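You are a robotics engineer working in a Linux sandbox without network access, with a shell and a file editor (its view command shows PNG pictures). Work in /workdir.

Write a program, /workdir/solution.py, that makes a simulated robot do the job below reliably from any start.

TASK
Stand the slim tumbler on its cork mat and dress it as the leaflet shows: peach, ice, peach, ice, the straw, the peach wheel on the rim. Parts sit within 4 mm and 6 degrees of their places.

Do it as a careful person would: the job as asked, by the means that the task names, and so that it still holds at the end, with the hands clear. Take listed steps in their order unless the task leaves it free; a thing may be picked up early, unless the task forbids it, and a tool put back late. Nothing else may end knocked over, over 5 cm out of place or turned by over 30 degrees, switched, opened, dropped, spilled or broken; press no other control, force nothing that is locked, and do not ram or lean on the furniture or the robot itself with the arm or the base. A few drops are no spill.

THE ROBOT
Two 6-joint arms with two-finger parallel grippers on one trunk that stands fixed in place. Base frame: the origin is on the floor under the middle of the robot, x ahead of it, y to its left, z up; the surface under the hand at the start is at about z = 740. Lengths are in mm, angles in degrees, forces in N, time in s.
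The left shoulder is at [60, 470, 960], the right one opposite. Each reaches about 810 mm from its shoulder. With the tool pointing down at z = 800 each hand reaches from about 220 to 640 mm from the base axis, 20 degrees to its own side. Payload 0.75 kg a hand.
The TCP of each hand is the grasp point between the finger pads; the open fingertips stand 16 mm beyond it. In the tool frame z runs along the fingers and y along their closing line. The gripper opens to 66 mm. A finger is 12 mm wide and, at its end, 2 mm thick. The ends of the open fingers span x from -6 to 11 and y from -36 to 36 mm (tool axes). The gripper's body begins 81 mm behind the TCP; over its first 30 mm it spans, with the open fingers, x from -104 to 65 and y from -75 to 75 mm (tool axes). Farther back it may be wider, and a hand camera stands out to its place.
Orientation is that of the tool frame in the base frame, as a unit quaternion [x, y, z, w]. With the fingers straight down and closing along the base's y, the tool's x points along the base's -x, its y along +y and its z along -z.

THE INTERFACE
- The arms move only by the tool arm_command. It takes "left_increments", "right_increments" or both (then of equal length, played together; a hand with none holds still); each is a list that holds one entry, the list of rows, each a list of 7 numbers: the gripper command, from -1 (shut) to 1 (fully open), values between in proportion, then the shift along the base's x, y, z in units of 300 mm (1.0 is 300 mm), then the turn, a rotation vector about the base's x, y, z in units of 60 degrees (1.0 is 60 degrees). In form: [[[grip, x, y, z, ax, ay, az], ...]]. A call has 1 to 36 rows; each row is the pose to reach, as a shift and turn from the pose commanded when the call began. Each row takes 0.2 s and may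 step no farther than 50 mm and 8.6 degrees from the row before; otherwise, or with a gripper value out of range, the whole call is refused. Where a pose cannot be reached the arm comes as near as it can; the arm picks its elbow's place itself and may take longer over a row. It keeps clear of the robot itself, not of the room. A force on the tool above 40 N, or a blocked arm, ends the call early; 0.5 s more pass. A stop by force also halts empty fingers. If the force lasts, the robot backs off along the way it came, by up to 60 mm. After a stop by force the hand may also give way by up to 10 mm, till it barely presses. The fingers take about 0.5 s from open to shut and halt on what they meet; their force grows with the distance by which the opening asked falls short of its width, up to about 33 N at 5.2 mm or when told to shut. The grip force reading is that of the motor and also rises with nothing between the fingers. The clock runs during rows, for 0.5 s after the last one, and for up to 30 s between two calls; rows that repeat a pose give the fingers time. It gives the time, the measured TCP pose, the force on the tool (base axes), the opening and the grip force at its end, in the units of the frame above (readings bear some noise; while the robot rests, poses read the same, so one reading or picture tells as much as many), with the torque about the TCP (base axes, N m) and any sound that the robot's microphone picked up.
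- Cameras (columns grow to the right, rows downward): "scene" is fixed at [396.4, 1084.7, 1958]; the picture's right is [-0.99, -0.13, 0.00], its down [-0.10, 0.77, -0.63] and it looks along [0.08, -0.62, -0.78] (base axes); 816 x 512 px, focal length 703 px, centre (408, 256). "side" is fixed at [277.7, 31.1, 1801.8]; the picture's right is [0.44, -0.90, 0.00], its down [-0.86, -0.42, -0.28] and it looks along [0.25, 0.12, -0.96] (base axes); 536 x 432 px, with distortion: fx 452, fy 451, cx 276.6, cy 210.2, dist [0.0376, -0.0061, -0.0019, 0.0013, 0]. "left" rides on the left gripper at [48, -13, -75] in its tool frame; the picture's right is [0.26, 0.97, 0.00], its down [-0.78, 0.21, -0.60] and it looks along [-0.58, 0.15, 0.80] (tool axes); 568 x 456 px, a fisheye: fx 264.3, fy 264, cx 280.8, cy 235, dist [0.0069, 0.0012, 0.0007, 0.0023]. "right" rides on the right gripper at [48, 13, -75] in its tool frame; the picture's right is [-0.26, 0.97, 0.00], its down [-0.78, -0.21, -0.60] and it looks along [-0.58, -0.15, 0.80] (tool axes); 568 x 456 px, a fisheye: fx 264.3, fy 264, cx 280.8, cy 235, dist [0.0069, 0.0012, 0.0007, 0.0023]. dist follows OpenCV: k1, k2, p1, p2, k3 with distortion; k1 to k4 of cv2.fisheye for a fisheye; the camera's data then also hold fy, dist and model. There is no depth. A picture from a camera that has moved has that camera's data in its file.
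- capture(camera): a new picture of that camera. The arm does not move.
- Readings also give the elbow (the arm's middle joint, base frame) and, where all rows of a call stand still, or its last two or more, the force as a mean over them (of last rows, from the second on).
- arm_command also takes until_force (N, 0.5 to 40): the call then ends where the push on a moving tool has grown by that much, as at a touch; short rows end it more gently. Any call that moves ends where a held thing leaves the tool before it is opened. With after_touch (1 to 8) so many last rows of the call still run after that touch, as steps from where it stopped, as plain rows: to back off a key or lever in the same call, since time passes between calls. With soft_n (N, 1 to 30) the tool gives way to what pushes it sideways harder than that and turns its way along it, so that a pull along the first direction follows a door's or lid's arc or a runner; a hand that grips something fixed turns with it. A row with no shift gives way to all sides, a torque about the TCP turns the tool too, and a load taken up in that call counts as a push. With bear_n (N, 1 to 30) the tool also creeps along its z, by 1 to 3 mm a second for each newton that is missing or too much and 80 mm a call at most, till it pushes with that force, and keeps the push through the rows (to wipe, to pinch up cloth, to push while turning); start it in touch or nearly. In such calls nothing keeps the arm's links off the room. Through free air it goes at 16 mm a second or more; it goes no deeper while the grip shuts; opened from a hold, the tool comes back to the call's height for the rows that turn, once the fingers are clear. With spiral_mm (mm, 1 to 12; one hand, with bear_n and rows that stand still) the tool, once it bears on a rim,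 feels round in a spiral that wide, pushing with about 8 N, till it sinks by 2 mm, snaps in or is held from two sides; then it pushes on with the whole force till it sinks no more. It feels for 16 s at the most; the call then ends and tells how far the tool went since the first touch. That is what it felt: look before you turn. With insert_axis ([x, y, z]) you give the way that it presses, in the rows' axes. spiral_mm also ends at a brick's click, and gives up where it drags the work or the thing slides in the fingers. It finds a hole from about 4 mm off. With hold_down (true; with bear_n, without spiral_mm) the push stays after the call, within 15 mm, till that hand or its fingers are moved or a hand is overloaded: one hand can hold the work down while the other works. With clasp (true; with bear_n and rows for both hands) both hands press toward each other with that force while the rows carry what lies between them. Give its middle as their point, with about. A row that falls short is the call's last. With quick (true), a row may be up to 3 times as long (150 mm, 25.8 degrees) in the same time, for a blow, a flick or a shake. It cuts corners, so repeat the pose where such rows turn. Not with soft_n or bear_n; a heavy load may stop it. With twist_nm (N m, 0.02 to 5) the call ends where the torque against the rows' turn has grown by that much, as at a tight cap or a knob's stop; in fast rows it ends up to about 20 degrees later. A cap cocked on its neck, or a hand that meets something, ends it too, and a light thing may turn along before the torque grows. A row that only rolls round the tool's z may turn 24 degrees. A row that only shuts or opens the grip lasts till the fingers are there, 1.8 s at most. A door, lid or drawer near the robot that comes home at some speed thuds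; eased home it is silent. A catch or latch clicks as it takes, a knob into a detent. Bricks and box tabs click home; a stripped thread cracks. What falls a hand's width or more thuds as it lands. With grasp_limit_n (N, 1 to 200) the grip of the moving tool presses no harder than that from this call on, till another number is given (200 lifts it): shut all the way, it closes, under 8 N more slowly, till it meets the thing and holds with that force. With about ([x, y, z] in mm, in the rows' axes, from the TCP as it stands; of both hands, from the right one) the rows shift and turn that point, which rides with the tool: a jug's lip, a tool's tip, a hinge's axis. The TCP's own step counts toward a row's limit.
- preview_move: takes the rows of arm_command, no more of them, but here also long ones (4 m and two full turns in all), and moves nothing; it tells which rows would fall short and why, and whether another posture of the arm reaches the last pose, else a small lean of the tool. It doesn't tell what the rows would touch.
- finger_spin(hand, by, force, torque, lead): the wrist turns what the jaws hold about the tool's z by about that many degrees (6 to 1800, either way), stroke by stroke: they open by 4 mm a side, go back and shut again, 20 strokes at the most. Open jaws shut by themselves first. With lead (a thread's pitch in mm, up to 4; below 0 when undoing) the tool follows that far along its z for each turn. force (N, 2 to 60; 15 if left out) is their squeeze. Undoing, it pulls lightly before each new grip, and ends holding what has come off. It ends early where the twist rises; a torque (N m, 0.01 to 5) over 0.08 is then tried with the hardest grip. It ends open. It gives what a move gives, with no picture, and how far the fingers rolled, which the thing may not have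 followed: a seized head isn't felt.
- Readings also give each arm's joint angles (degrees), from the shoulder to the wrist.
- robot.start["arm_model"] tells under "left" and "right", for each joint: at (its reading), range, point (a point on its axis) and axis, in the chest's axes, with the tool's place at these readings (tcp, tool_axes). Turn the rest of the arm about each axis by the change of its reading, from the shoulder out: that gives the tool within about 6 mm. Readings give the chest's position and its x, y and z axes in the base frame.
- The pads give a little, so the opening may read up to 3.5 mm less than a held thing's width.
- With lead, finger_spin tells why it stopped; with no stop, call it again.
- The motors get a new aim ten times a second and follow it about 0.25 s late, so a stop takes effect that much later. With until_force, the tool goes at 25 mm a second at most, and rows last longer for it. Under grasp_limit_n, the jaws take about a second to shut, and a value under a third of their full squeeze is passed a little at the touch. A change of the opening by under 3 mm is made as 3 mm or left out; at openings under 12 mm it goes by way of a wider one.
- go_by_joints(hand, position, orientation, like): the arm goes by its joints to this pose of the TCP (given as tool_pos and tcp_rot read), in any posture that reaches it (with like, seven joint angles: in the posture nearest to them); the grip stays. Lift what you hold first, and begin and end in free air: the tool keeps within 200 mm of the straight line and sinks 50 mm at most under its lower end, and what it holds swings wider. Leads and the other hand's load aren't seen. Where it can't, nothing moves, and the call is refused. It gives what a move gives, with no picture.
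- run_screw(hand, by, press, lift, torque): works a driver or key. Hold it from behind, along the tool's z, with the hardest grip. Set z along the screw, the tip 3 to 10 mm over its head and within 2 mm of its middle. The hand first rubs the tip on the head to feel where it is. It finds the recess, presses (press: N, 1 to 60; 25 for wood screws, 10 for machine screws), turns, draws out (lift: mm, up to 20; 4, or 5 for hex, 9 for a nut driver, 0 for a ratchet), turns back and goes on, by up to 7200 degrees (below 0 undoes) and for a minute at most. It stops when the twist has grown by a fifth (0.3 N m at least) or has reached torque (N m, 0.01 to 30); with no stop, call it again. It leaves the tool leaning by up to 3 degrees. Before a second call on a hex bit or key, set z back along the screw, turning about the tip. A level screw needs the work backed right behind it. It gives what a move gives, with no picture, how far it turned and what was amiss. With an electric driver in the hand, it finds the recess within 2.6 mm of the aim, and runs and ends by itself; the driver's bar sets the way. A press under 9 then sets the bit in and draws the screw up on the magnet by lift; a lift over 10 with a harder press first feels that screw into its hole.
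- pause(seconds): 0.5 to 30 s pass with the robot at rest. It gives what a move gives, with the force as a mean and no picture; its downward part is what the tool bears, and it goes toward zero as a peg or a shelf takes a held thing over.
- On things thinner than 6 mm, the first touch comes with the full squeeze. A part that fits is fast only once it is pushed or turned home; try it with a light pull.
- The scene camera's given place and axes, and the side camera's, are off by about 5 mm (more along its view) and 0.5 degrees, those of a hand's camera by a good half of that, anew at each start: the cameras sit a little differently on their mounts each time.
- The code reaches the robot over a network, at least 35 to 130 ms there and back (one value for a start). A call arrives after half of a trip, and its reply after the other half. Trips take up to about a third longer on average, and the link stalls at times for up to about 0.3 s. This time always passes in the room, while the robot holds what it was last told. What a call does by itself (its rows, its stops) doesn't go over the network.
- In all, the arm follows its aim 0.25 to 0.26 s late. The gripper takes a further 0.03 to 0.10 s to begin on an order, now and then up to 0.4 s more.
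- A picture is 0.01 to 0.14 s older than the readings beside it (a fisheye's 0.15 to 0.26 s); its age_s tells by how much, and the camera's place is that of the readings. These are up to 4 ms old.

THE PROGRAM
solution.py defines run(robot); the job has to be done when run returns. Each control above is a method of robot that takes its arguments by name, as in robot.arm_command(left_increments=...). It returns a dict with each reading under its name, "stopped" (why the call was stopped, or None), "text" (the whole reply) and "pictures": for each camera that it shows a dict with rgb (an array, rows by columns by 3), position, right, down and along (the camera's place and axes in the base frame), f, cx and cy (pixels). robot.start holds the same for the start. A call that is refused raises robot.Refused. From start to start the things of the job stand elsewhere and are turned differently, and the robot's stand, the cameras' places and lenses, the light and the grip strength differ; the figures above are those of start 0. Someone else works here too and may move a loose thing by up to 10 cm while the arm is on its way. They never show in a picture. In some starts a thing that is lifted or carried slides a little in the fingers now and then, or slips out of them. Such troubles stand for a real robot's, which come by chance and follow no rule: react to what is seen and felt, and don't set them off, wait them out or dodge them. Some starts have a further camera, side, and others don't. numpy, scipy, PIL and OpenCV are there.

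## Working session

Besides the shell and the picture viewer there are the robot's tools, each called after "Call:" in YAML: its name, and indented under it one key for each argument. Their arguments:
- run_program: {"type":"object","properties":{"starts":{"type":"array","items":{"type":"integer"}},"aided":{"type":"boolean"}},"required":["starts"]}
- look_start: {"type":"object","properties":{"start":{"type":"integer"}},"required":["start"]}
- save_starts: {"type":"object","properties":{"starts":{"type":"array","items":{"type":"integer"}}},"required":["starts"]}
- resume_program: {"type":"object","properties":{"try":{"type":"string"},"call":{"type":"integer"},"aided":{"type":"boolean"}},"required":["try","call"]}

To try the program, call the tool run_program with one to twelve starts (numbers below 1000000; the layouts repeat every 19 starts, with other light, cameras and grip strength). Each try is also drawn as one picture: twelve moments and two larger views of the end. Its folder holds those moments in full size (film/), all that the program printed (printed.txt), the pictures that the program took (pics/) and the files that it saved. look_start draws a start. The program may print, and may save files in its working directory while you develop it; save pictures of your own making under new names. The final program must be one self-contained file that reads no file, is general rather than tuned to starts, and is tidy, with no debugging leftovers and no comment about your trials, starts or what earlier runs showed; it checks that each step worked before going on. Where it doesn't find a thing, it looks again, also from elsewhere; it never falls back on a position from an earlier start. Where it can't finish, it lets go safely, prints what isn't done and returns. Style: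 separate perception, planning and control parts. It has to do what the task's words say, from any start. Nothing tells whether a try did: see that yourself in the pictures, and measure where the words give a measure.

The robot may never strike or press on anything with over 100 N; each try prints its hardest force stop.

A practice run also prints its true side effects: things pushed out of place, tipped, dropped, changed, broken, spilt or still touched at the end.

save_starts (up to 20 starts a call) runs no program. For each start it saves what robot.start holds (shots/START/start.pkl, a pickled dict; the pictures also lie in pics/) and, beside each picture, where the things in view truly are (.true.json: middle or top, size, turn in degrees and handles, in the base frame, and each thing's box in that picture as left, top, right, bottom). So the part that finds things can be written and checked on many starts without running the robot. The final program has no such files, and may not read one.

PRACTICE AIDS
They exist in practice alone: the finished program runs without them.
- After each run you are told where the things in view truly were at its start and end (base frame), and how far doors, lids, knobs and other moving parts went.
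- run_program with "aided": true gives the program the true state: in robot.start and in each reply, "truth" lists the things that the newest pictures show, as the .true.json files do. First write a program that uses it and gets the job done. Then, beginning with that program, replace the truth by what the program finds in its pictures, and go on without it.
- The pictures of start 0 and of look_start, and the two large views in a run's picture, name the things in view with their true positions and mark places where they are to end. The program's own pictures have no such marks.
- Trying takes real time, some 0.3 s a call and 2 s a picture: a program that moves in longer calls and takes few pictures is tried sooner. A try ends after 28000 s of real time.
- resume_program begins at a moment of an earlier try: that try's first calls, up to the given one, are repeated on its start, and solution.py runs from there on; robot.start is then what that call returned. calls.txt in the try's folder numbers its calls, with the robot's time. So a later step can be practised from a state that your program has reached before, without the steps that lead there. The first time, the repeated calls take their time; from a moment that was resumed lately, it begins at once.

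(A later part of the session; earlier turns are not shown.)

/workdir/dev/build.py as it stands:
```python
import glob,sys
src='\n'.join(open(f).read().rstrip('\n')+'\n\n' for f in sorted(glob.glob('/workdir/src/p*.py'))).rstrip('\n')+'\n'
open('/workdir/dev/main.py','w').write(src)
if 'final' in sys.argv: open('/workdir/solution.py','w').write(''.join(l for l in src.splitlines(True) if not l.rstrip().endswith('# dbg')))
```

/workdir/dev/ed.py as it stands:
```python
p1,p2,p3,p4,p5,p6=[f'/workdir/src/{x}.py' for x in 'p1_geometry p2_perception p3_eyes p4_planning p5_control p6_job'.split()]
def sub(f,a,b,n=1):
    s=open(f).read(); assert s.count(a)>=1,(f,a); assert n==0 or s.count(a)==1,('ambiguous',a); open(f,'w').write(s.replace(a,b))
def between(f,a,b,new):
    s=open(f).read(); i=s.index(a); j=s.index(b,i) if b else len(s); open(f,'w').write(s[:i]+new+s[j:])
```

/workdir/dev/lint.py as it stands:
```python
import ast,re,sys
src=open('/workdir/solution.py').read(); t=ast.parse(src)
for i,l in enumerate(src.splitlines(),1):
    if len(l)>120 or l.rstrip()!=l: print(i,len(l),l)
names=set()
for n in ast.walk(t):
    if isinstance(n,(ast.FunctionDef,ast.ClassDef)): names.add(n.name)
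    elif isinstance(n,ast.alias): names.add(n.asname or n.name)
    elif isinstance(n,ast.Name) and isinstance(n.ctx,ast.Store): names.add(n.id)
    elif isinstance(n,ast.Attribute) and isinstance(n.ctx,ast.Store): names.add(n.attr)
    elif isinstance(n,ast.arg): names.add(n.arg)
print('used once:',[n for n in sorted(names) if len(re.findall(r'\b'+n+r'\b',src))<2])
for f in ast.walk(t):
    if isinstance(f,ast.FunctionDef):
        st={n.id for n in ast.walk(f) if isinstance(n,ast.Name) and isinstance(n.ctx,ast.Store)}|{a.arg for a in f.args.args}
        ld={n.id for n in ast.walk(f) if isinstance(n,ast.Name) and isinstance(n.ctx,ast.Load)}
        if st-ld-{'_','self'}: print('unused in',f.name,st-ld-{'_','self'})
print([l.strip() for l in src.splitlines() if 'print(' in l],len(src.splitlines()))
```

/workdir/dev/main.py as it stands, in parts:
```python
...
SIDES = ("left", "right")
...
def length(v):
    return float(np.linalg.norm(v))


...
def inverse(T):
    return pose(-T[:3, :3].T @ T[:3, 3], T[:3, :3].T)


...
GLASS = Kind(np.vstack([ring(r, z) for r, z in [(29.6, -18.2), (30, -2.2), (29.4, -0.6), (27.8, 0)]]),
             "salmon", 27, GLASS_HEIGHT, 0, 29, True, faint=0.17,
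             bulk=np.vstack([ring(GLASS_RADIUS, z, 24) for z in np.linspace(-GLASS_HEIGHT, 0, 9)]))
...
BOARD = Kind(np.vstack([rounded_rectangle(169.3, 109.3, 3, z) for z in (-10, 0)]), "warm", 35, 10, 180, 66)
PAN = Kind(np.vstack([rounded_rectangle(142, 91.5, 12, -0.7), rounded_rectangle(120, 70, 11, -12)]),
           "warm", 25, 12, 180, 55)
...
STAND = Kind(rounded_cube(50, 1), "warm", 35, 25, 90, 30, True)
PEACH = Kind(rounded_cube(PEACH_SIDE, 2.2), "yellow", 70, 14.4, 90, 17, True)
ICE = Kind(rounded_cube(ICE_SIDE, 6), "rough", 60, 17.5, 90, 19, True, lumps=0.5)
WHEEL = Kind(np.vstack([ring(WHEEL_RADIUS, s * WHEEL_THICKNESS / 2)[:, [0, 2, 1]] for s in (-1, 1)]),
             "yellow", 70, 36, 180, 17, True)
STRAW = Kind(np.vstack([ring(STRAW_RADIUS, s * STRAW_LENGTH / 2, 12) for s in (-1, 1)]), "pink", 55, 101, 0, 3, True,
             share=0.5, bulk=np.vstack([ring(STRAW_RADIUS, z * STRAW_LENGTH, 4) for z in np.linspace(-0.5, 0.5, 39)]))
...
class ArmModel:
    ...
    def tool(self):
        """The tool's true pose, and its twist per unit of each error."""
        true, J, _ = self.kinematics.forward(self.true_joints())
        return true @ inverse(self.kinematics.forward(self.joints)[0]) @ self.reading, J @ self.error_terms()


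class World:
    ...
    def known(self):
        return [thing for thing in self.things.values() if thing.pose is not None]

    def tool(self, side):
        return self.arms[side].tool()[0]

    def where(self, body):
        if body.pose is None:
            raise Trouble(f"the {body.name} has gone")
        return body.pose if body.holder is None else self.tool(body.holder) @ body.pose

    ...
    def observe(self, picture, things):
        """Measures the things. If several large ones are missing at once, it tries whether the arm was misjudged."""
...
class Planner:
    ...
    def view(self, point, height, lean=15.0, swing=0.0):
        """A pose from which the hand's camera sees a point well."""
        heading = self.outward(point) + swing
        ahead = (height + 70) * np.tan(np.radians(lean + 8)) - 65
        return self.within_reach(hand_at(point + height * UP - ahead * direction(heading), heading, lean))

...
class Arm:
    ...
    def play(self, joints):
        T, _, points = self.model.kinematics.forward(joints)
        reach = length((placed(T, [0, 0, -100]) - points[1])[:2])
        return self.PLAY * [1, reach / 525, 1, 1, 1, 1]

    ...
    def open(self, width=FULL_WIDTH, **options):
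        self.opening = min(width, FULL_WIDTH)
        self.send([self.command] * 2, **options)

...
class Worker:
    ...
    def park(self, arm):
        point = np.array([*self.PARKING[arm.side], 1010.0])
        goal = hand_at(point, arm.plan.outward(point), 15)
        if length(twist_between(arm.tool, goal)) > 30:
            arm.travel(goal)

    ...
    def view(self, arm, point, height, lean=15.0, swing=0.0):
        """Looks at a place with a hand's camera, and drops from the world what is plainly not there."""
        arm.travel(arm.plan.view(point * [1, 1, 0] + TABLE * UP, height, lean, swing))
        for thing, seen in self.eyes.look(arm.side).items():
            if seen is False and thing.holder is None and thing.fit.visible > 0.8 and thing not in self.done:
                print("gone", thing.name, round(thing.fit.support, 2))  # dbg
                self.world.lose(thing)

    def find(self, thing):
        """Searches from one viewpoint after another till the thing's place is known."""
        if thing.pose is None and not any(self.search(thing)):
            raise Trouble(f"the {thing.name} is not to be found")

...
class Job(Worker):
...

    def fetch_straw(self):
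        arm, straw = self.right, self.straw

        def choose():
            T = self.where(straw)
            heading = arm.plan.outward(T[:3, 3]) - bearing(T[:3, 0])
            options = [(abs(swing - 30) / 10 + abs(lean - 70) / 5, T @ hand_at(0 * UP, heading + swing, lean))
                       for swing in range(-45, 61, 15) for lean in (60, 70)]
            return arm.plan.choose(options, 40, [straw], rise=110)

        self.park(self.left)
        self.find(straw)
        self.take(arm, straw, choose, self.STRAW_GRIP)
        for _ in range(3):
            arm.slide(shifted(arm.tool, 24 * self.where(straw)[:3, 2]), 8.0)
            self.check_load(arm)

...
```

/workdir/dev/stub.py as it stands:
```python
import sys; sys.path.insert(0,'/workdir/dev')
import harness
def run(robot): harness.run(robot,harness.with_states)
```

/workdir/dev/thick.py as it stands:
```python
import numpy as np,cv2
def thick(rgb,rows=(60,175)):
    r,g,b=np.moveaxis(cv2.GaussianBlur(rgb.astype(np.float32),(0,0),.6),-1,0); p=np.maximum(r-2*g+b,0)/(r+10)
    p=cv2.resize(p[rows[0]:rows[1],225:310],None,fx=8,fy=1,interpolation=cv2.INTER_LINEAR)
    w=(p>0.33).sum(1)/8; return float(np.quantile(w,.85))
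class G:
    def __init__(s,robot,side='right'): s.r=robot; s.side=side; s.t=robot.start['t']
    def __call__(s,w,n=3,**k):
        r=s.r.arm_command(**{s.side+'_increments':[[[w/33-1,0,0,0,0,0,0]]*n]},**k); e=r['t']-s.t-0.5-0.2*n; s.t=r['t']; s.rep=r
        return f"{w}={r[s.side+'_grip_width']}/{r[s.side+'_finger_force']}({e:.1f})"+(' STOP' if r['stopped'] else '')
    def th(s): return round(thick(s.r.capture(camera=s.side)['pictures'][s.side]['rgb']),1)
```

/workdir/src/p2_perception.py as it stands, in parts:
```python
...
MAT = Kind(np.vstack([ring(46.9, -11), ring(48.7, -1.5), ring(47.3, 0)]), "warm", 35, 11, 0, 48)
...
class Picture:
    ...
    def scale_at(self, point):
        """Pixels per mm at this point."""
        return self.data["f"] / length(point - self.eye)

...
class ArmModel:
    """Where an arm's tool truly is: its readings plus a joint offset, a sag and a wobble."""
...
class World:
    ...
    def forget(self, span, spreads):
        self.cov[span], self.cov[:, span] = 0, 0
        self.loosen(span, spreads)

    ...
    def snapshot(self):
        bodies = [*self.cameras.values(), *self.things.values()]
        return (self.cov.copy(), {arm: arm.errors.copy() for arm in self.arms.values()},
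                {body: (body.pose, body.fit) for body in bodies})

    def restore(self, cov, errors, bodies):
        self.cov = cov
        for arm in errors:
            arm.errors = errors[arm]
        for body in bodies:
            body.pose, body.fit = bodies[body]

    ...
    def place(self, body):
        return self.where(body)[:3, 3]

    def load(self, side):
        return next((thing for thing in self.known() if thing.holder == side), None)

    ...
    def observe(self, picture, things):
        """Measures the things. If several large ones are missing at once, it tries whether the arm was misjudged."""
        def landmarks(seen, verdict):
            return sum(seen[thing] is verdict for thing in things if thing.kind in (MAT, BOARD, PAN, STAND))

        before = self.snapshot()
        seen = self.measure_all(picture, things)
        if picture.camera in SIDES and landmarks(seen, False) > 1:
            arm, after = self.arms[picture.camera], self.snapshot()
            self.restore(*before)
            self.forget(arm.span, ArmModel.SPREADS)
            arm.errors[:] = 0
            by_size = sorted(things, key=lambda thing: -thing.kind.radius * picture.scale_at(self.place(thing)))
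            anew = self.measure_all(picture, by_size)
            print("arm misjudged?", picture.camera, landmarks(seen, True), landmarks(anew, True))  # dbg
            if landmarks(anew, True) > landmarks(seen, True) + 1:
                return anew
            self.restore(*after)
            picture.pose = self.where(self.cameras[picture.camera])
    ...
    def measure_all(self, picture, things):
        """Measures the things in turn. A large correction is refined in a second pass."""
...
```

```bash
cd /workdir; pkill -f "for r in"; pkill -f rstat.py; cat tmp/rstat.txt | tail -n +13 | cut -c1-200; cat > dev/inject.py <<'E'
"""inject.py RUN : wrong arm errors before the hands' pictures; does observe recover?"""
import sys; sys.path.insert(0,'/workdir/dev')
from replay import *
import time, importlib.util
np.set_printoptions(precision=1,suppress=True,linewidth=200)
m,S,log=play(sys.argv[1])
sp=importlib.util.spec_from_file_location('cur','/workdir/dev/main.py'); c=importlib.util.module_from_spec(sp); sys.modules['cur']=c; sp.loader.exec_module(c)
c.print=lambda *a,**k: None
KINDS='MAT GLASS BOARD PAN STAND PEACH ICE WHEEL STRAW'.split()
def conv(W):
    W=copy.deepcopy(W,{id(getattr(m,k)):getattr(c,k) for k in KINDS}); W.__class__=c.World
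    for a in W.arms.values(): a.__class__=c.ArmModel
    return W
R=[s for s in S if s['pic'].camera=='right']; F=R[-1]['after']
rng=np.random.default_rng(1)
for s in R[1:3]:
    out=[]
    for trial in range(5):
        W=conv(s['before']); a=W.arms['right']
        if trial: a.errors[:6]=F.arms['right'].errors[:6]+(np.array([-1.1,-.8,2.5,2.1,-2.8,-3])*(.7+.5*trial) if trial<3 else rng.normal(size=6)*[2,2,2,3,3,3])
        p=copy.copy(s['pic']); p.__class__=c.Picture; p.channels={}; p.pose=W.where(W.cameras['right'])
        things=[t for t in W.known() if t.kind is not c.ICE]; t0=time.time()
        seen=W.observe(p,things)
        ref=R[3]['after'] if len(R)>3 else F
        G=conv(s['before']); G.arms['right'].errors[:]=F.arms['right'].errors
        tgt=W.things['stand']; rel=c.inverse(W.tool('right'))@W.where(tgt); A=s['after']; rel0=c.inverse(A.tool('right'))@A.where(A.things['stand'])
        out.append(''.join(t.name[:2]+'-+'[v] for t,v in seen.items() if v is not None)+' %.1f'%np.linalg.norm(rel[:3,3]-rel0[:3,3])+' %.1fs'%(time.time()-t0))
    print(sys.argv[1],s['k'],' | '.join(out))
E
cd dev; for r in 82/61 69/4 69/9 70/13 70/2 69/14; do OMP_NUM_THREADS=1 timeout 200 python inject.py $r; done
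```

```text
82/61 227 bo+st+ma+pa+gl+wh-st+ 37.0 0.4s | bo+st+ma+pa+gl+wh-st+ 37.0 0.4s | bo+st+ma+pa+gl+wh-st+ 37.0 0.4s | bo+st+ma+pa+gl+wh-st+ 37.0 0.3s | ma+bo+pa-st-wh+st+ 33.7 0.4s
82/61 229 bo+st+wh+ 0.0 0.1s | bo+st+wh+ 0.9 0.1s | bo+st+ 0.5 0.1s | bo+st+ma+wh+ 2.0 0.2s | bo+st+ma+wh+ 2.0 0.2s
69/4 239 ma+gl+bo+st+wh+st+ 0.0 0.2s | bo+st+ma+gl+wh+st+ 1.9 0.4s | bo+st+ma+gl+wh+st+ 1.9 0.4s | bo+st+ma+gl+wh+st+ 1.9 0.4s | ma+gl+bo+st-wh+st+ 6.7 0.2s
69/4 252 ma+gl+bo+st+wh+st+ 0.0 0.1s | st+bo+ma+gl+wh+st+ 1.0 0.3s | st+bo+ma+gl+wh+st+ 1.0 0.3s | st+bo+ma+gl+wh+st+ 1.0 0.3s | st+bo+ma+gl+wh+st+ 1.0 0.3s
69/9 200 gl+bo+pa+st+wh+ 0.0 0.1s | gl+bo+pa+st+wh+ 1.6 0.1s | bo+st+pa+gl+wh+ 4.5 0.3s | bo+st+pa+gl+wh+ 4.5 0.2s | gl+bo+pa+st-wh+ 9.4 0.1s
69/9 202 ma+bo+pa+st+wh-st+ 0.0 0.2s | bo+st+ma+pa+wh-st+ 2.0 0.2s | bo+st+ma+pa+wh-st+ 2.0 0.2s | bo+st+ma+pa+wh-st+ 2.0 0.2s | bo+st+ma+pa+wh-st+ 2.0 0.2s
70/13 206 gl+bo+pa+st+wh+st+ 0.0 0.2s | gl+bo+pa+st+wh+st+ 6.2 0.2s | gl+bo-pa+st+wh+st+ 8.9 0.2s | bo+st+pa+wh-gl+st+ 1.1 0.3s | bo+st+pa+wh-gl+st+ 1.1 0.4s
70/13 215 bo+pa+st+wh+st+ 0.0 0.1s | bo+st+pa+wh+st+ 1.1 0.3s | bo+st+pa+wh+st+ 1.1 0.3s | bo+st+pa+wh+st+ 1.1 0.3s | bo+st+pa+wh+st+ 1.1 0.3s
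70/2 211 ma+gl-bo+st+st+ 0.0 0.2s | bo+st-ma+gl-st+ 11.3 0.3s | bo+st-ma+gl-st+ 11.3 0.4s | bo+st-ma+gl-st+ 11.3 0.3s | ma+gl-bo+st-st+ 14.3 0.3s
70/2 216 ma+gl-st+st+ 0.0 0.1s | st+ma+gl-st+ 0.1 0.3s | st+ma+gl-st+ 0.1 0.4s | st+ma+gl-st+ 0.1 0.4s | st+ma+gl-st+ 0.1 0.3s
69/14 217 bo+st+wh+ 0.0 0.1s | bo+st+wh+ 5.7 0.1s | bo+st+wh+ 8.3 0.1s | bo+st+wh+ 1.2 0.2s | bo-st+wh- 5.4 0.1s
69/14 219 ma+gl+bo+pa+st+wh+st+ 0.0 0.2s | bo+st+ma+pa+wh+gl+st+ 0.8 0.3s | bo+st+ma+pa+gl+wh+st+ 0.8 0.3s | bo+st+ma+pa+gl+wh+st+ 0.8 0.3s | bo+st+ma+pa+gl+wh+st+ 0.8 0.3s
```

```bash
cd /workdir; python - <<'E'
import sys; sys.path.insert(0,'dev')
from ed import *
sub(p2,'''        def landmarks(seen, verdict):
            return sum(seen[thing] is verdict for thing in things if thing.kind in (MAT, BOARD, PAN, STAND))

        before = self.snapshot()
        seen = self.measure_all(picture, things)
        if picture.camera in SIDES and landmarks(seen, False) > 1:
            arm, after = self.arms[picture.camera], self.snapshot()
            self.restore(*before)
            self.forget(arm.span, ArmModel.SPREADS)
            arm.errors[:] = 0
            by_size = sorted(things, key=lambda thing: -thing.kind.radius * picture.scale_at(self.place(thing)))
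            anew = self.measure_all(picture, by_size)
            print("arm misjudged?", picture.camera, landmarks(seen, True), landmarks(anew, True))  # dbg
            if landmarks(anew, True) > landmarks(seen, True) + 1:
                return anew
''','''        def count(seen, verdict):
            return sum(seen[thing] is verdict for thing in large)

        large = [thing for thing in things if thing.kind in (MAT, BOARD, PAN, STAND)]
        before = self.snapshot()
        seen = self.measure_all(picture, things)
        if picture.camera in SIDES and count(seen, False) > 1:
            arm, after = self.arms[picture.camera], self.snapshot()
            self.restore(*before)
            self.forget(arm.span, ArmModel.SPREADS)
            arm.errors[:] = 0
            large.sort(key=lambda thing: length(self.place(thing) - picture.eye))
            anew = self.measure_all(picture, large + [thing for thing in things if thing not in large])
            print("arm misjudged?", picture.camera, count(seen, True), count(anew, True))  # dbg
            if count(anew, True) > count(seen, True) + 1:
                return anew
''')
sub(p6,'''        self.park(self.left)
        self.find(straw)
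''','''        self.park(self.left)
        self.find(stand)
        self.view(arm, self.place(stand), 220, 30, 30)      # a single view tells too little of this arm's errors
        self.find(straw)
''')
sub(p6,'''    def fetch_straw(self):
        arm, straw = self.right, self.straw
''','''    def fetch_straw(self):
        arm, straw, stand = self.right, self.straw, self.things["stand"]
''')
E
python dev/build.py; cd dev; for r in 82/61 69/4 69/9 70/13 70/2 69/14; do OMP_NUM_THREADS=1 timeout 200 python inject.py $r; done
```

```text
82/61 227 st+bo+ma+wh+st+ 38.3 0.4s | st+bo+ma+wh+st+ 38.3 0.4s | st+bo+ma+wh+st+ 38.3 0.4s | st+bo+ma+wh+st+ 38.3 0.3s | ma+bo+pa-st-wh+st+ 33.7 0.4s
82/61 229 bo+st+wh+ 0.0 0.1s | bo+st+wh+ 0.9 0.1s | bo+st+ 0.5 0.1s | st+bo+wh+ 1.6 0.2s | st+bo+wh+ 1.6 0.2s
69/4 239 ma+gl+bo+st+wh+st+ 0.0 0.2s | st+bo+ma+gl+wh+st+ 1.7 0.4s | st+bo+ma+gl+wh+st+ 1.7 0.4s | st+bo+ma+gl+wh+st+ 1.7 0.5s | ma+gl+bo+st-wh+st+ 6.7 0.2s
69/4 252 ma+gl+bo+st+wh+st+ 0.0 0.1s | st+bo+ma+gl+wh+st+ 1.0 0.3s | st+bo+ma+gl+wh+st+ 1.0 0.3s | st+bo+ma+gl+wh+st+ 1.0 0.3s | st+bo+ma+gl+wh+st+ 1.0 0.4s
69/9 200 gl+bo+pa+st+wh+ 0.0 0.2s | gl+bo+pa+st+wh+ 1.6 0.2s | st+bo+pa+gl+wh+ 6.2 0.3s | st+bo+pa+gl+wh+ 6.2 0.2s | gl+bo+pa+st-wh+ 9.4 0.2s
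69/9 202 ma+bo+pa+st+wh-st+ 0.0 0.2s | st+bo+ma+pa+wh-st+ 1.2 0.2s | st+bo+ma+pa+wh-st+ 1.2 0.2s | st+bo+ma+pa+wh-st+ 1.2 0.2s | st+bo+ma+pa+wh-st+ 1.2 0.3s
70/13 206 gl+bo+pa+st+wh+st+ 0.0 0.2s | gl+bo+pa+st+wh+st+ 6.2 0.2s | gl+bo-pa+st+wh+st+ 8.9 0.2s | st+bo+pa+gl+wh+st+ 5.8 0.3s | st+bo+pa+gl+wh+st+ 5.8 0.4s
70/13 215 bo+pa+st+wh+st+ 0.0 0.1s | st+bo+pa+wh+st+ 0.6 0.3s | st+bo+pa+wh+st+ 0.6 0.3s | st+bo+pa+wh+st+ 0.6 0.3s | st+bo+pa+wh+st+ 0.6 0.3s
70/2 211 ma+gl-bo+st+st+ 0.0 0.2s | st+bo+ma+gl-st+ 0.8 0.3s | st+bo+ma+gl-st+ 0.8 0.4s | st+bo+ma+gl-st+ 0.8 0.3s | ma+gl-bo+st-st+ 14.3 0.2s
70/2 216 ma+gl-st+st+ 0.0 0.1s | st+ma+gl-st+ 0.1 0.3s | st+ma+gl-st+ 0.1 0.3s | st+ma+gl-st+ 0.1 0.3s | st+ma+gl-st+ 0.1 0.3s
69/14 217 bo+st+wh+ 0.0 0.1s | bo+st+wh+ 5.7 0.1s | bo+st+wh+ 8.3 0.1s | st+bo+wh+ 1.0 0.2s | bo-st+wh- 5.4 0.1s
69/14 219 ma+gl+bo+pa+st+wh+st+ 0.0 0.2s | st+bo+ma+pa+gl+wh+st+ 0.5 0.3s | st+bo+ma+pa+gl+wh+st+ 0.5 0.3s | st+bo+ma+pa+gl+wh+st+ 0.5 0.3s | st+bo+ma+pa+gl+wh+st+ 0.5 0.3s
```

```bash
cd /workdir; cat runs/081_start68/printed.txt; cat dev/endm.py | head -50; python - <<'E'
import json
d=json.load(open('dev/ends.json'))
d.update({"60":[[570,169],[572,169],[547,180],-23,[591,161]],"62":[[565,268],[566,268],[587,285],41,[551,252]],"63":[[566,216],[567,215],[590,201],-32,[550,224]],"64":[[543,217],[544,217],[517,224],-16,[565,210]],"65":[[598,261],[601,260],[583,281],-51,[612,244]],"66":[[556,233],[556,233],[579,249],37,[540,221]],"67":[[575,218],[573,218],[600,217],-2,[550,217]],"68":[[547,252],[546,252],[519,252],0,[569,253]],"69":[[584,279],[584,279],[597,303],63,[574,262]]})
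json.dump(d,open('dev/ends.json','w'))
E
python dev/endm.py 081
```

```text
Trying again, as the left arm was stopped: stopped in row 14 (left hand): the held thing left the tool; the commanded pose is now the measured one.
Trying again, as the left arm was stopped: stopped in row 13 (left hand): the held thing left the tool; the commanded pose is now the measured one.
"""endm.py: straw lean and wheel yaw of unaided tries, from their last top views and the true end positions"""
import sys,glob,json,cv2,numpy as np
from scipy.optimize import minimize
from scipy.ndimage import map_coordinates
sys.path.insert(0,'/workdir/dev'); import final_066 as S
END=json.load(open('/workdir/dev/ends.json'))
tiles=[]
for run in sys.argv[1:]:
  for d in sorted(glob.glob(f'/workdir/runs/{run}_start*')):
    s=d.split('start')[-1]
    if s not in END: continue
    mat,G,W,wy,St=[np.array(x,float) for x in END[s]]
    rim=np.array([*G,905.]); leans=[]
    for f in sorted(glob.glob(d+'/pics/*_left.png'))[-3:]:
        data=json.load(open(f[:-4]+'.json')); data['rgb']=cv2.imread(f)[:,:,::-1]
        P=S.Picture('left',data); P.balance(np.ones(3)); sal=cv2.GaussianBlur(np.minimum(P.channel('salmon'),40),(0,0),1.2)
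        get=lambda im,p:map_coordinates(im,P.pixels(p).reshape(-1,2).T[::-1],order=1)
        ring=S.ring(27.8,0,90)
        score=lambda t:-(get(sal,rim+t+ring).mean()-.5*get(sal,rim+t+ring*1.17).mean()-.25*get(sal,rim+t+ring*.72).mean())
        t=min((np.array([x,y,z],float) for x in range(-24,25,2) for y in range(-24,25,2) for z in(-10,0,10)),key=score)
        t=minimize(score,t,method='Nelder-Mead',options=dict(initial_simplex=t+np.vstack([np.zeros(3),np.eye(3)]))).x
        red=cv2.GaussianBlur(P.rgb[...,0],(0,0),.5); top0=np.array([*St,949.])+t
        hole=lambda o:get(red,top0+o+S.ring(1.2,0,12)).mean()-np.quantile(get(red,top0+o+S.ring(2.7,0,16)),.25)
        o=min((np.array([x,y,0.]) for x in np.arange(-16,16,.5) for y in np.arange(-16,16,.5)),key=hole)
        leans.append(o[:2])
        im=np.ascontiguousarray(data['rgb'][:,:,::-1])
        for pts,c in((rim+t+ring,(0,255,0)),(top0+o+S.ring(3,0,12),(255,0,0))):
            for u in P.pixels(pts): cv2.circle(im,tuple(int(v) for v in u),0,c,-1)
    c=P.pixels((rim+t)[None])[0].astype(int); im=cv2.copyMakeBorder(im,150,150,150,150,0)[c[1]+20:c[1]+280,c[0]+20:c[0]+280].copy()
    cv2.putText(im,s,(4,18),0,.6,(255,255,255),2); tiles.append(im)
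    o=np.median(leans,0); w=W-G; st=St-G
    print(s,'glass %.1f'%np.hypot(*(G-mat)),'straw r %.1f lean %.1f'%(np.hypot(*st),np.degrees(np.hypot(*o)/95)),[round(np.degrees(np.hypot(*l)/95),1) for l in leans],
      'wheel r %.1f yaw %.1f'%(np.hypot(*w),S.wrapped(wy-np.degrees(np.arctan2(w[1],w[0])),180)),'opposite %.0f'%S.wrapped(np.degrees(np.arctan2(w[1],w[0])-np.arctan2(st[1],st[0]))-180))
while len(tiles)%4: tiles.append(tiles[0]*0)
cv2.imwrite('/workdir/tmp/a.png',np.vstack([np.hstack(tiles[i:i+4]) for i in range(0,len(tiles),4)]))
60 glass 2.0 straw r 20.6 lean 1.2 [np.float64(1.6), np.float64(1.2), np.float64(1.2)] wheel r 27.3 yaw 0.7 opposite -1
62 glass 1.0 straw r 21.9 lean 3.6 [np.float64(1.5), np.float64(5.6), np.float64(3.6)] wheel r 27.0 yaw 2.0 opposite -8
63 glass 1.4 straw r 19.2 lean 2.3 [np.float64(2.3), np.float64(2.2), np.float64(2.3)] wheel r 26.9 yaw -0.7 opposite -3
64 glass 1.0 straw r 22.1 lean 3.0 [np.float64(3.1), np.float64(2.7), np.float64(3.0)] wheel r 27.9 yaw -1.5 opposite 4
65 glass 3.2 straw r 19.4 lean 1.9 [np.float64(1.9), np.float64(6.0), np.float64(1.8)] wheel r 27.7 yaw -1.6 opposite 6
66 glass 0.0 straw r 20.0 lean 1.0 [np.float64(1.0), np.float64(1.0), np.float64(1.8)] wheel r 28.0 yaw 2.2 opposite -2
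67 glass 2.0 straw r 23.0 lean 1.3 [np.float64(1.7), np.float64(1.3), np.float64(0.9)] wheel r 27.0 yaw 0.1 opposite -5
68 glass 1.0 straw r 23.0 lean 1.3 [np.float64(1.3), np.float64(1.3), np.float64(1.1)] wheel r 27.0 yaw 0.0 opposite -2
69 glass 0.0 straw r 19.7 lean 2.6 [np.float64(2.4), np.float64(8.1), np.float64(2.4)] wheel r 27.3 yaw 1.4 opposite 2
```

View /workdir/runs/081_start68/film.png

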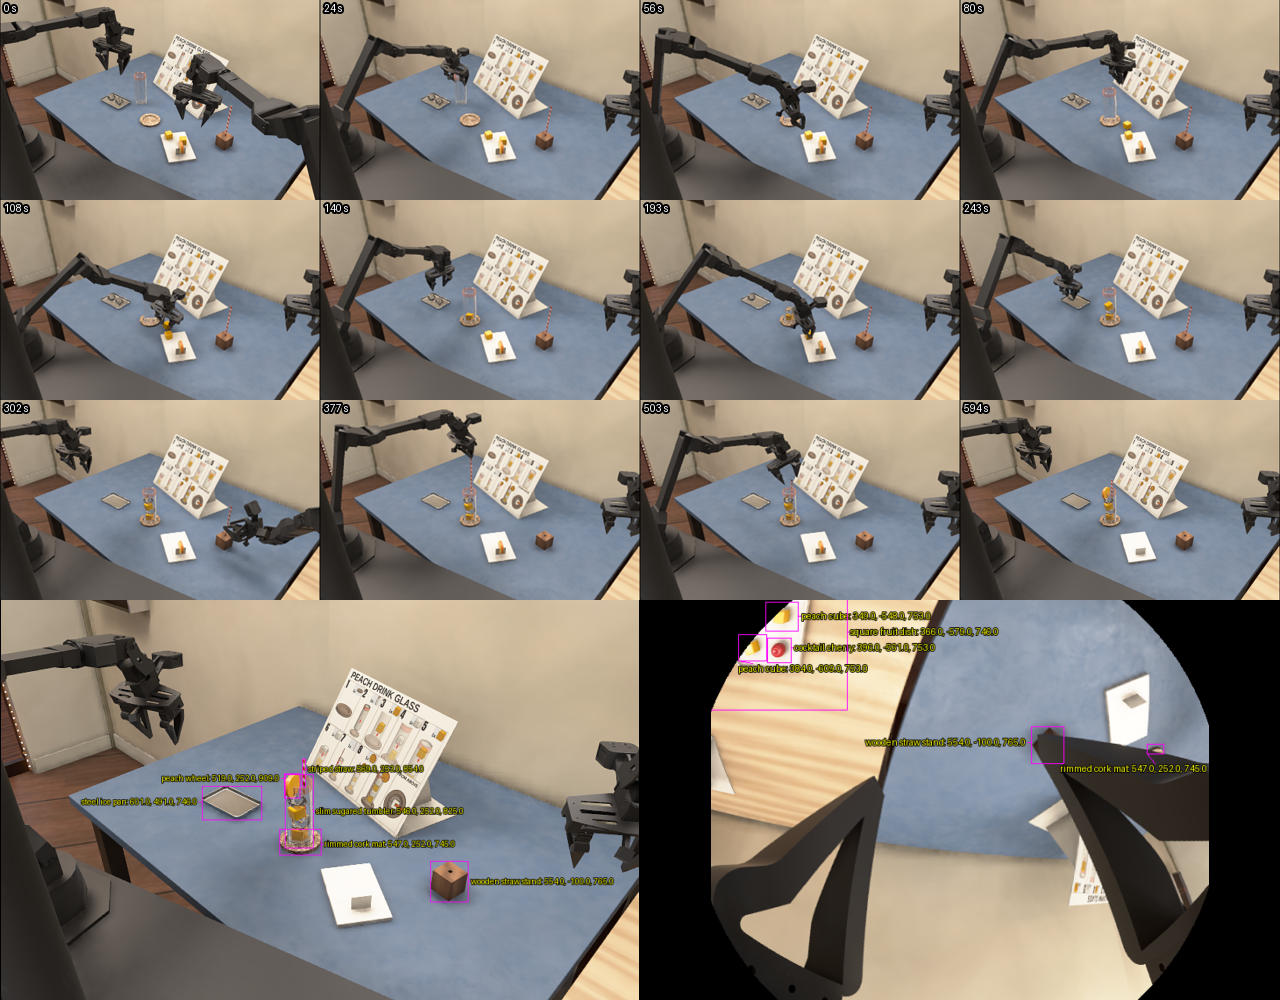

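```bash
cd /workdir; ls dev/*.py dev/*.md dev/*.txt 2>/dev/null | tr '\n' ' '; echo; cat dev/drops.py; ls start0 start0/pics
```

```text
dev/an1.py dev/an2.py dev/an3.py dev/an4.py dev/an5.py dev/an6.py dev/an7.py dev/an8.py dev/build.py dev/crop.py dev/dr.py dev/drops.py dev/e1.py dev/e10.py dev/e2.py dev/e3.py dev/e4.py dev/e5.py dev/e6.py dev/e7.py dev/e70.py dev/e71.py dev/e72.py dev/e73.py dev/e8.py dev/e80.py dev/e9.py dev/ed.py dev/edge.py dev/endm.py dev/exp1.py dev/exp2.py dev/exp3.py dev/exp4.py dev/exp5.py dev/exp5r.py dev/fall.py dev/feas.py dev/fin.py dev/final_066.py dev/final_071.py dev/final_081.py dev/fr.py dev/fr2.py dev/gaps.py dev/geo.py dev/gh.py dev/go.py dev/harness.py dev/ho.py dev/ice1.py dev/ice2.py dev/ice3.py dev/ice4.py dev/ices.py dev/inject.py dev/jaw.txt dev/jumps.py dev/kin.py dev/leaf.py dev/lg.py dev/lint.py dev/main.py dev/montage.py dev/mot.py dev/opp.py dev/pinches.py dev/plotD.py dev/replay.py dev/rstat.py dev/shapes.py dev/show.py dev/showlog.py dev/slides.py dev/sth2.py dev/sthist.py dev/stub.py dev/t1.py dev/t10.py dev/t11.py dev/t12.py dev/t13.py dev/t14.py dev/t2.py dev/t20.py dev/t21.py dev/t22.py dev/t23.py dev/t3.py dev/t30.py dev/t31.py dev/t32.py dev/t33.py dev/t34.py dev/t35.py dev/t36.py dev/t37.py dev/t38.py dev/t39.py dev/t4.py dev/t40.py dev/t41.py dev/t42.py dev/t43.py dev/t44.py dev/t45.py dev/t46.py dev/t47.py dev/t48.py dev/t49.py dev/t5.py dev/t50.py dev/t6.py dev/t7.py dev/t8.py dev/t9.py dev/thick.py dev/topview.py dev/tr.py dev/util.py dev/w1.py dev/wh.py dev/x_ask.py dev/x_creep.py dev/x_fall.py dev/x_fric.py dev/x_fric2.py dev/x_ice.py dev/x_jaw.py dev/x_straw.py dev/x_wedge.py dev/x_wheel.py 
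"""drops.py RUNPREFIX: true pose of each piece just before and after its release"""
import sys,pickle,glob,numpy as np
for d in sorted(glob.glob(f'/workdir/runs/{sys.argv[1]}_*')):
    st,log=pickle.load(open(d+'/log.pkl','rb')); G=None; held=None; out=[]
    for k,(n,kw,r) in enumerate(log,1):
        if n!='capture' or not r.get('truth'): continue
        for t in r['truth']:
            if 'tumbler' in t['name']: G=np.array(t['centre'])
        if G is None: continue
        ins=[t for t in r['truth'] if t['name'] in('peach piece','ice block') and np.linalg.norm((t['centre']-G)[:2])<15]
        if not ins: continue
        top=max(ins,key=lambda t:t['centre'][2]); f=lambda t:f"{(t['centre']-G)[:2].astype(int).tolist()} z{t['centre'][2]:.0f} t{t['tilt']} y{t['yaw']:.0f}"
        if top['centre'][2]>885: held=(k,top)
        elif held: print(d[-10:],held[0],held[1]['name'][:5],f(held[1]),'->',f(top),' below',[f(t) for t in ins if t is not top][-1:]); held=None
start0:
pics

start0/pics:
000_left.json
000_left.png
000_right.json
000_right.png
000_scene.json
000_scene.png
000_side.json
000_side.png
```

View /workdir/start0/pics/000_scene.png

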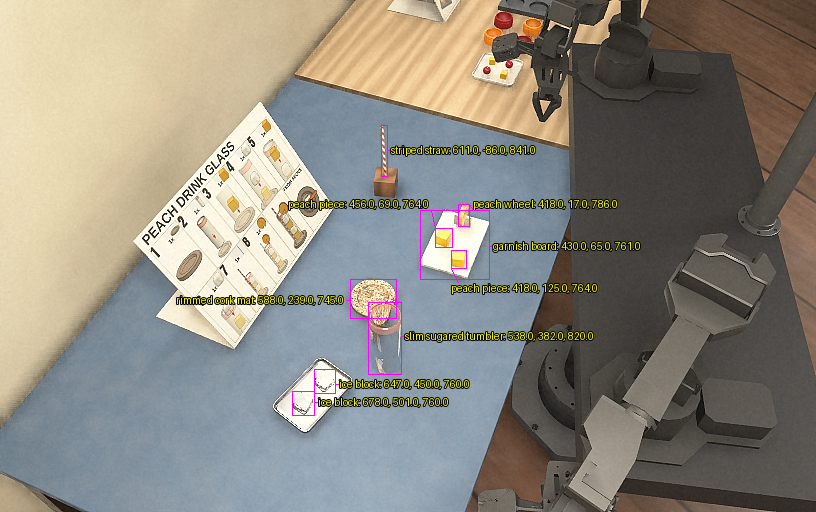

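```bash
cd /workdir; for r in 069 070 082; do python dev/drops.py $r; done | cut -c1-130; cat dev/x_wedge.py | head -40
```

```text
069_start0 70 peach [1, 1] z916 t1 y-23 -> [1, 0] z773 t0 y-17  below []
069_start0 109 ice b [-1, 0] z918 t2 y152 -> [-1, 6] z804 t7 y156  below ['[2, 0] z773 t0 y-17']
069_start0 150 peach [1, 0] z915 t2 y-114 -> [6, 1] z833 t11 y-122  below ['[-5, 4] z804 t7 y149']
069_start0 190 ice b [-2, -1] z918 t8 y-108 -> [-6, 0] z864 t18 y-102  below ['[-5, 4] z804 t7 y150']
69_start12 136 peach [1, 1] z914 t1 y-20 -> [0, -4] z773 t0 y-52  below []
69_start12 178 ice b [5, 0] z917 t4 y157 -> [-2, 0] z803 t87 y173  below ['[0, -4] z773 t0 y-52']
69_start12 212 peach [1, 1] z915 t0 y-109 -> [-6, 4] z831 t12 y-118  below ['[0, -4] z773 t0 y-52']
69_start12 247 ice b [1, 1] z917 t1 y156 -> [-6, 4] z862 t15 y151  below ['[0, -4] z773 t0 y-52']
69_start14 90 peach [-1, 0] z916 t1 y-22 -> [-4, -2] z773 t0 y-25  below []
69_start14 133 ice b [0, 0] z917 t4 y156 -> [4, 4] z803 t87 y102  below ['[-4, -3] z773 t0 y-25']
69_start14 169 peach [-1, 1] z917 t1 y-112 -> [1, 8] z832 t10 y-100  below ['[-4, -3] z773 t0 y-25']
69_start14 205 ice b [0, 0] z918 t3 y156 -> [-4, -6] z863 t11 y145  below ['[-4, -3] z773 t0 y-25']
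069_start4 116 peach [0, 1] z916 t2 y-24 -> [1, 5] z773 t0 y-45  below []
069_start4 157 ice b [-2, 1] z919 t4 y151 -> [-3, -5] z803 t87 y140  below ['[1, 5] z773 t0 y-45']
069_start4 196 peach [-1, 1] z916 t2 y-115 -> [-5, 3] z832 t15 y-122  below ['[1, -4] z803 t91 y140']
069_start4 227 ice b [-1, 0] z917 t7 y-110 -> [0, 7] z862 t11 y-97  below ['[1, -5] z803 t88 y137']
069_start5 106 peach [-1, 0] z916 t1 y-22 -> [-3, -2] z773 t0 y-21  below []
069_start5 151 ice b [-1, 0] z918 t1 y154 -> [5, -3] z804 t7 y141  below ['[-3, -2] z773 t0 y-21']
069_start5 183 peach [0, 0] z918 t1 y-112 -> [-6, 2] z833 t15 y-119  below ['[5, -4] z804 t7 y141']
069_start5 215 ice b [-3, 1] z921 t6 y153 -> [-5, 4] z864 t15 y144  below ['[5, -4] z804 t7 y141']
069_start9 87 peach [-1, 1] z915 t1 y-25 -> [-1, 3] z778 t45 y-80  below []
069_start9 120 ice b [-1, 1] z917 t1 y150 -> [0, 8] z802 t95 y-167  below ['[5, -6] z773 t91 y-71']
069_start9 154 peach [0, 1] z917 t0 y-25 -> [6, -4] z832 t7 y-27  below ['[1, 8] z803 t87 y-167']
069_start9 189 ice b [-3, 1] z914 t4 y150 -> [-6, 4] z863 t17 y149  below ['[-1, 8] z802 t89 y-166']
70_start11 70 peach [0, 1] z918 t2 y156 -> [-3, 0] z773 t180 y120  below []
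70_start11 114 ice b [0, 0] z917 t2 y152 -> [2, 6] z803 t87 y178  below ['[-3, 0] z773 t180 y120']
70_start11 149 peach [0, 0] z916 t2 y-114 -> [2, -7] z833 t6 y-144  below ['[3, 5] z803 t87 y180']
70_start11 182 ice b [3, -2] z918 t7 y-109 -> [-2, -6] z863 t8 y-129  below ['[2, 6] z803 t87 y179']
70_start11 207 ice b [-2, -6] z888 t8 y-129 -> [-2, -7] z877 t8 y-129  below ['[2, 6] z816 t86 y179']
70_start13 77 peach [0, 0] z916 t1 y-26 -> [7, -1] z773 t91 y99  below []
70_start13 120 ice b [1, 0] z915 t6 y-112 -> [-3, 3] z804 t5 y-119  below ['[7, -1] z773 t91 y99']
70_start13 157 peach [1, 1] z915 t1 y-117 -> [7, -3] z833 t8 y-102  below ['[-6, 3] z804 t5 y-124']
70_start13 195 ice b [-1, 0] z917 t6 y-113 -> [4, 4] z864 t2 y-107  below ['[-5, 2] z804 t4 y-124']
70_start16 65 peach [0, 2] z914 t2 y-24 -> [-3, 5] z773 t91 y-164  below []
70_start16 105 ice b [-2, 1] z919 t0 y151 -> [5, 1] z802 t86 y130  below ['[-3, 5] z773 t91 y-163']
70_start16 139 peach [0, 1] z915 t2 y-115 -> [2, 7] z830 t12 y-105  below ['[6, -5] z802 t88 y131']
70_start16 174 ice b [-1, 0] z916 t8 y-110 -> [-3, 5] z861 t10 y-111  below ['[5, -5] z802 t86 y131']
070_start2 101 peach [-1, 2] z918 t3 y155 -> [-2, 2] z773 t92 y74  below []
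070_start2 136 ice b [-1, 1] z920 t2 y150 -> [4, 6] z802 t91 y178  below ['[-2, 2] z773 t92 y73']
070_start2 169 peach [0, 1] z916 t0 y-115 -> [-1, 6] z831 t11 y-115  below ['[5, 6] z802 t91 y178']
070_start2 200 ice b [-1, 0] z917 t6 y-111 -> [-4, 4] z862 t14 y-111  below ['[5, 5] z802 t91 y179']
070_start7 70 peach [-1, 1] z916 t0 y-28 -> [-4, -3] z773 t0 y-18  below []
070_start7 116 ice b [4, -1] z916 t11 y152 -> [1, 6] z804 t7 y179  below ['[-4, -3] z773 t0 y-18']
070_start7 165 peach [-1, 0] z912 t5 y-118 -> [6, 3] z834 t5 y-125  below ['[-2, 7] z804 t7 y177']
070_start7 197 ice b [-2, 0] z919 t7 y-114 -> [-7, 2] z865 t9 y-114  below ['[-3, 6] z804 t7 y177']
82_start61 110 peach [0, 0] z918 t1 y-24 -> [-3, 4] z773 t91 y-89  below []
82_start61 145 ice b [-2, 1] z919 t2 y151 -> [1, -1] z803 t8 y159  below ['[-3, 4] z773 t91 y-89']
82_start61 182 peach [0, 0] z917 t1 y-114 -> [-3, -7] z834 t2 y-113  below ['[-2, -2] z803 t8 y160']
82_start61 216 ice b [-2, 1] z920 t7 y-109 -> [-2, 3] z864 t6 y-113  below ['[-6, 0] z803 t8 y160']
import sys,os; sys.path.insert(0,'/workdir/dev')
import harness, numpy as np
from thick import thick
class Fin(Exception): pass
def entry(r):
    import main as m
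    J=m.Job(r); J.survey(); arm=J.right
    def shut():
        arm.opening=0; arm.send([arm.command]*3); rep=r.log[-1][2]; return f"{arm.width}/{rep['right_finger_force']}"
    def th(): return round(thick(r.capture(camera='right')['pictures']['right']['rgb']),1)
    print('empty',shut()); arm.open(14); print('empty',shut()); arm.open()
    def pinch(w):
        base=arm.tool; arm.open(14); S=m.inverse(base)@J.where(J.straw); print('th',th(),'axis',S[:3,2].round(2)*100,S[:3,3])
        for d in (36,33,31,29.5,28,26.5,25,23.5,22):
            arm.reach(base@m.pose((0,0,d))); e=(m.inverse(base)@arm.tool)[:3,3]
            o=shut(); r.capture(camera='right'); arm.open(14); o2=shut(); arm.open(14); arm.reach(base); print(d,e,o,o2,th())
        raise Fin
    arm.pinch=pinch
    try: J.fetch_straw()
    except Fin: pass
def run(robot): harness.run(robot,entry)
```

```bash
cd /workdir; python dev/build.py; cp dev/stub.py solution.py
```

```text
(no output)
```

Call:
run_program:
  starts: [61,9]
  aided: true

```text
start 61: the program ran to its end; ended at 523 s after 428 calls; force stops 0; side effects: none; picture: runs/083_start61/film.png
truly, at the start (base frame, mm): rimmed cork mat middle [574.0, 240.0, 745.0], turned -114.0 degrees; slim sugared tumbler middle [685.0, 383.0, 820.0], turned -123.0 degrees; peach piece middle [458.0, 144.0, 764.0], turned -99.0 degrees; ice block middle [592.0, 536.0, 760.0], turned -95.0 degrees; peach piece middle [489.0, 84.0, 764.0], turned -119.0 degrees; ice block middle [578.0, 478.0, 760.0], turned -109.0 degrees; peach wheel middle [444.0, 37.0, 786.0], turned -111.0 degrees; striped straw middle [574.0, -179.0, 841.0], turned -74.0 degrees; garnish board middle [462.0, 84.0, 761.0], turned -111.0 degrees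; wooden straw stand middle [571.0, -178.0, 765.0], turned -74.0 degrees; steel ice pan middle [587.0, 508.0, 746.0], turned -103.0 degrees
truly, at the end (base frame, mm): rimmed cork mat middle [574.0, 239.0, 745.0], turned -114.0 degrees; slim sugared tumbler middle [574.0, 239.0, 825.0], turned -141.0 degrees; peach piece middle [567.0, 237.0, 831.0], turned -162.0 degrees; ice block middle [568.0, 242.0, 862.0], turned -119.0 degrees; peach piece middle [570.0, 241.0, 773.0], turned -46.0 degrees; ice block middle [577.0, 235.0, 803.0], turned -173.0 degrees; peach wheel middle [549.0, 230.0, 909.0], turned 21.0 degrees; striped straw middle [596.0, 246.0, 854.0], turned 34.0 degrees; steel ice pan middle [587.0, 508.0, 746.0], turned -103.0 degrees; peach cube middle [349.0, -549.0, 753.0], turned -105.0 degrees; wooden straw stand middle [571.0, -178.0, 765.0], turned -74.0 degrees; cocktail cherry middle [396.0, -561.0, 753.0], turned -78.0 degrees; square fruit dish middle [366.0, -579.0, 746.0], turned -105.0 degrees; peach cube middle [383.0, -609.0, 753.0], turned -87.0 degrees
[21] slid? glass True
calls 428 pics 110 cpu 30

start 9: the program ran to its end; ended at 520 s after 423 calls; force stops 0; side effects: none; picture: runs/083_start9/film.png
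truly, at the start (base frame, mm): rimmed cork mat middle [556.0, 233.0, 745.0], turned -69.0 degrees; slim sugared tumbler middle [545.0, 398.0, 820.0], turned -106.0 degrees; peach piece middle [396.0, 159.0, 764.0], turned -88.0 degrees; ice block middle [692.0, 526.0, 760.0], turned -137.0 degrees; peach piece middle [438.0, 106.0, 764.0], turned -108.0 degrees; ice block middle [643.0, 493.0, 760.0], turned -151.0 degrees; peach wheel middle [403.0, 51.0, 786.0], turned -100.0 degrees; striped straw middle [595.0, -93.0, 841.0], turned -82.0 degrees; garnish board middle [412.0, 101.0, 761.0], turned -100.0 degrees; wooden straw stand middle [593.0, -92.0, 765.0], turned -82.0 degrees; steel ice pan middle [670.0, 508.0, 746.0], turned -145.0 degrees
truly, at the end (base frame, mm): rimmed cork mat middle [556.0, 233.0, 745.0], turned -69.0 degrees; slim sugared tumbler middle [556.0, 232.0, 825.0], turned -124.0 degrees; peach piece middle [557.0, 240.0, 830.0], turned -4.0 degrees; ice block middle [553.0, 237.0, 861.0], turned 143.0 degrees; peach piece middle [559.0, 230.0, 773.0], turned 155.0 degrees; ice block middle [563.0, 229.0, 802.0], turned 147.0 degrees; peach wheel middle [580.0, 245.0, 909.0], turned 28.0 degrees; striped straw middle [536.0, 222.0, 854.0], turned 39.0 degrees; peach cube middle [349.0, -549.0, 753.0], turned -105.0 degrees; cocktail cherry middle [396.0, -561.0, 753.0], turned -78.0 degrees; square fruit dish middle [366.0, -579.0, 746.0], turned -105.0 degrees; peach cube middle [383.0, -609.0, 753.0], turned -87.0 degrees; steel ice pan middle [670.0, 508.0, 746.0], turned -145.0 degrees; wooden straw stand middle [593.0, -92.0, 765.0], turned -82.0 degrees
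calls 423 pics 111 cpu 30
```

```bash
cd /workdir; python dev/build.py final; python dev/lint.py; for d in runs/083_*; do echo $d; grep -E "misjudged|gone|took straw|Trying|Not" $d/dbg.txt; done
```

```text
used once: ['__post_init__']
['print("Not done: the straw does not stand upright.")', 'print("Not done: the glass is not in the middle of its mat.")', 'print(f"Trying again, as {trouble}.")', 'print("Not done:", ", ".join(title for title, _ in steps[index:]))'] 1954
runs/083_start61
[237] took straw off [1.3 0.5 0.4] width 5.7
[266] took straw off [-1.  -0.1 -0.1] width 5.5
runs/083_start9
[207] arm misjudged? right 1 3
[209] gone wheel 0.43
[236] took straw off [-2.2 -0.2  0.5] width 5.5
[272] took straw off [-0.7  0.7 -1.2] width 5.5
```

```bash
cd /workdir; cp solution.py dev/final_084.py; grep -c "dbg" solution.py; head -12 solution.py
```

```text
0
"""Dresses the peach drink glass: tumbler on its mat, peach, ice, peach, ice, straw, wheel.

Perception fits the outlines of the things to the pictures. One Kalman filter holds their
poses together with the errors of the cameras and of the arms' readings. Planning picks
hand poses that are in reach and clear of the things. Control drives the soft arms to
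such poses. The job runs the steps, checks each one and repeats what went wrong.

Lengths are in mm and angles in degrees. A pose is a 4x4 matrix. A twist is a small shift
and a small turn about the pose's own origin.
"""
import itertools
from collections import defaultdict
```

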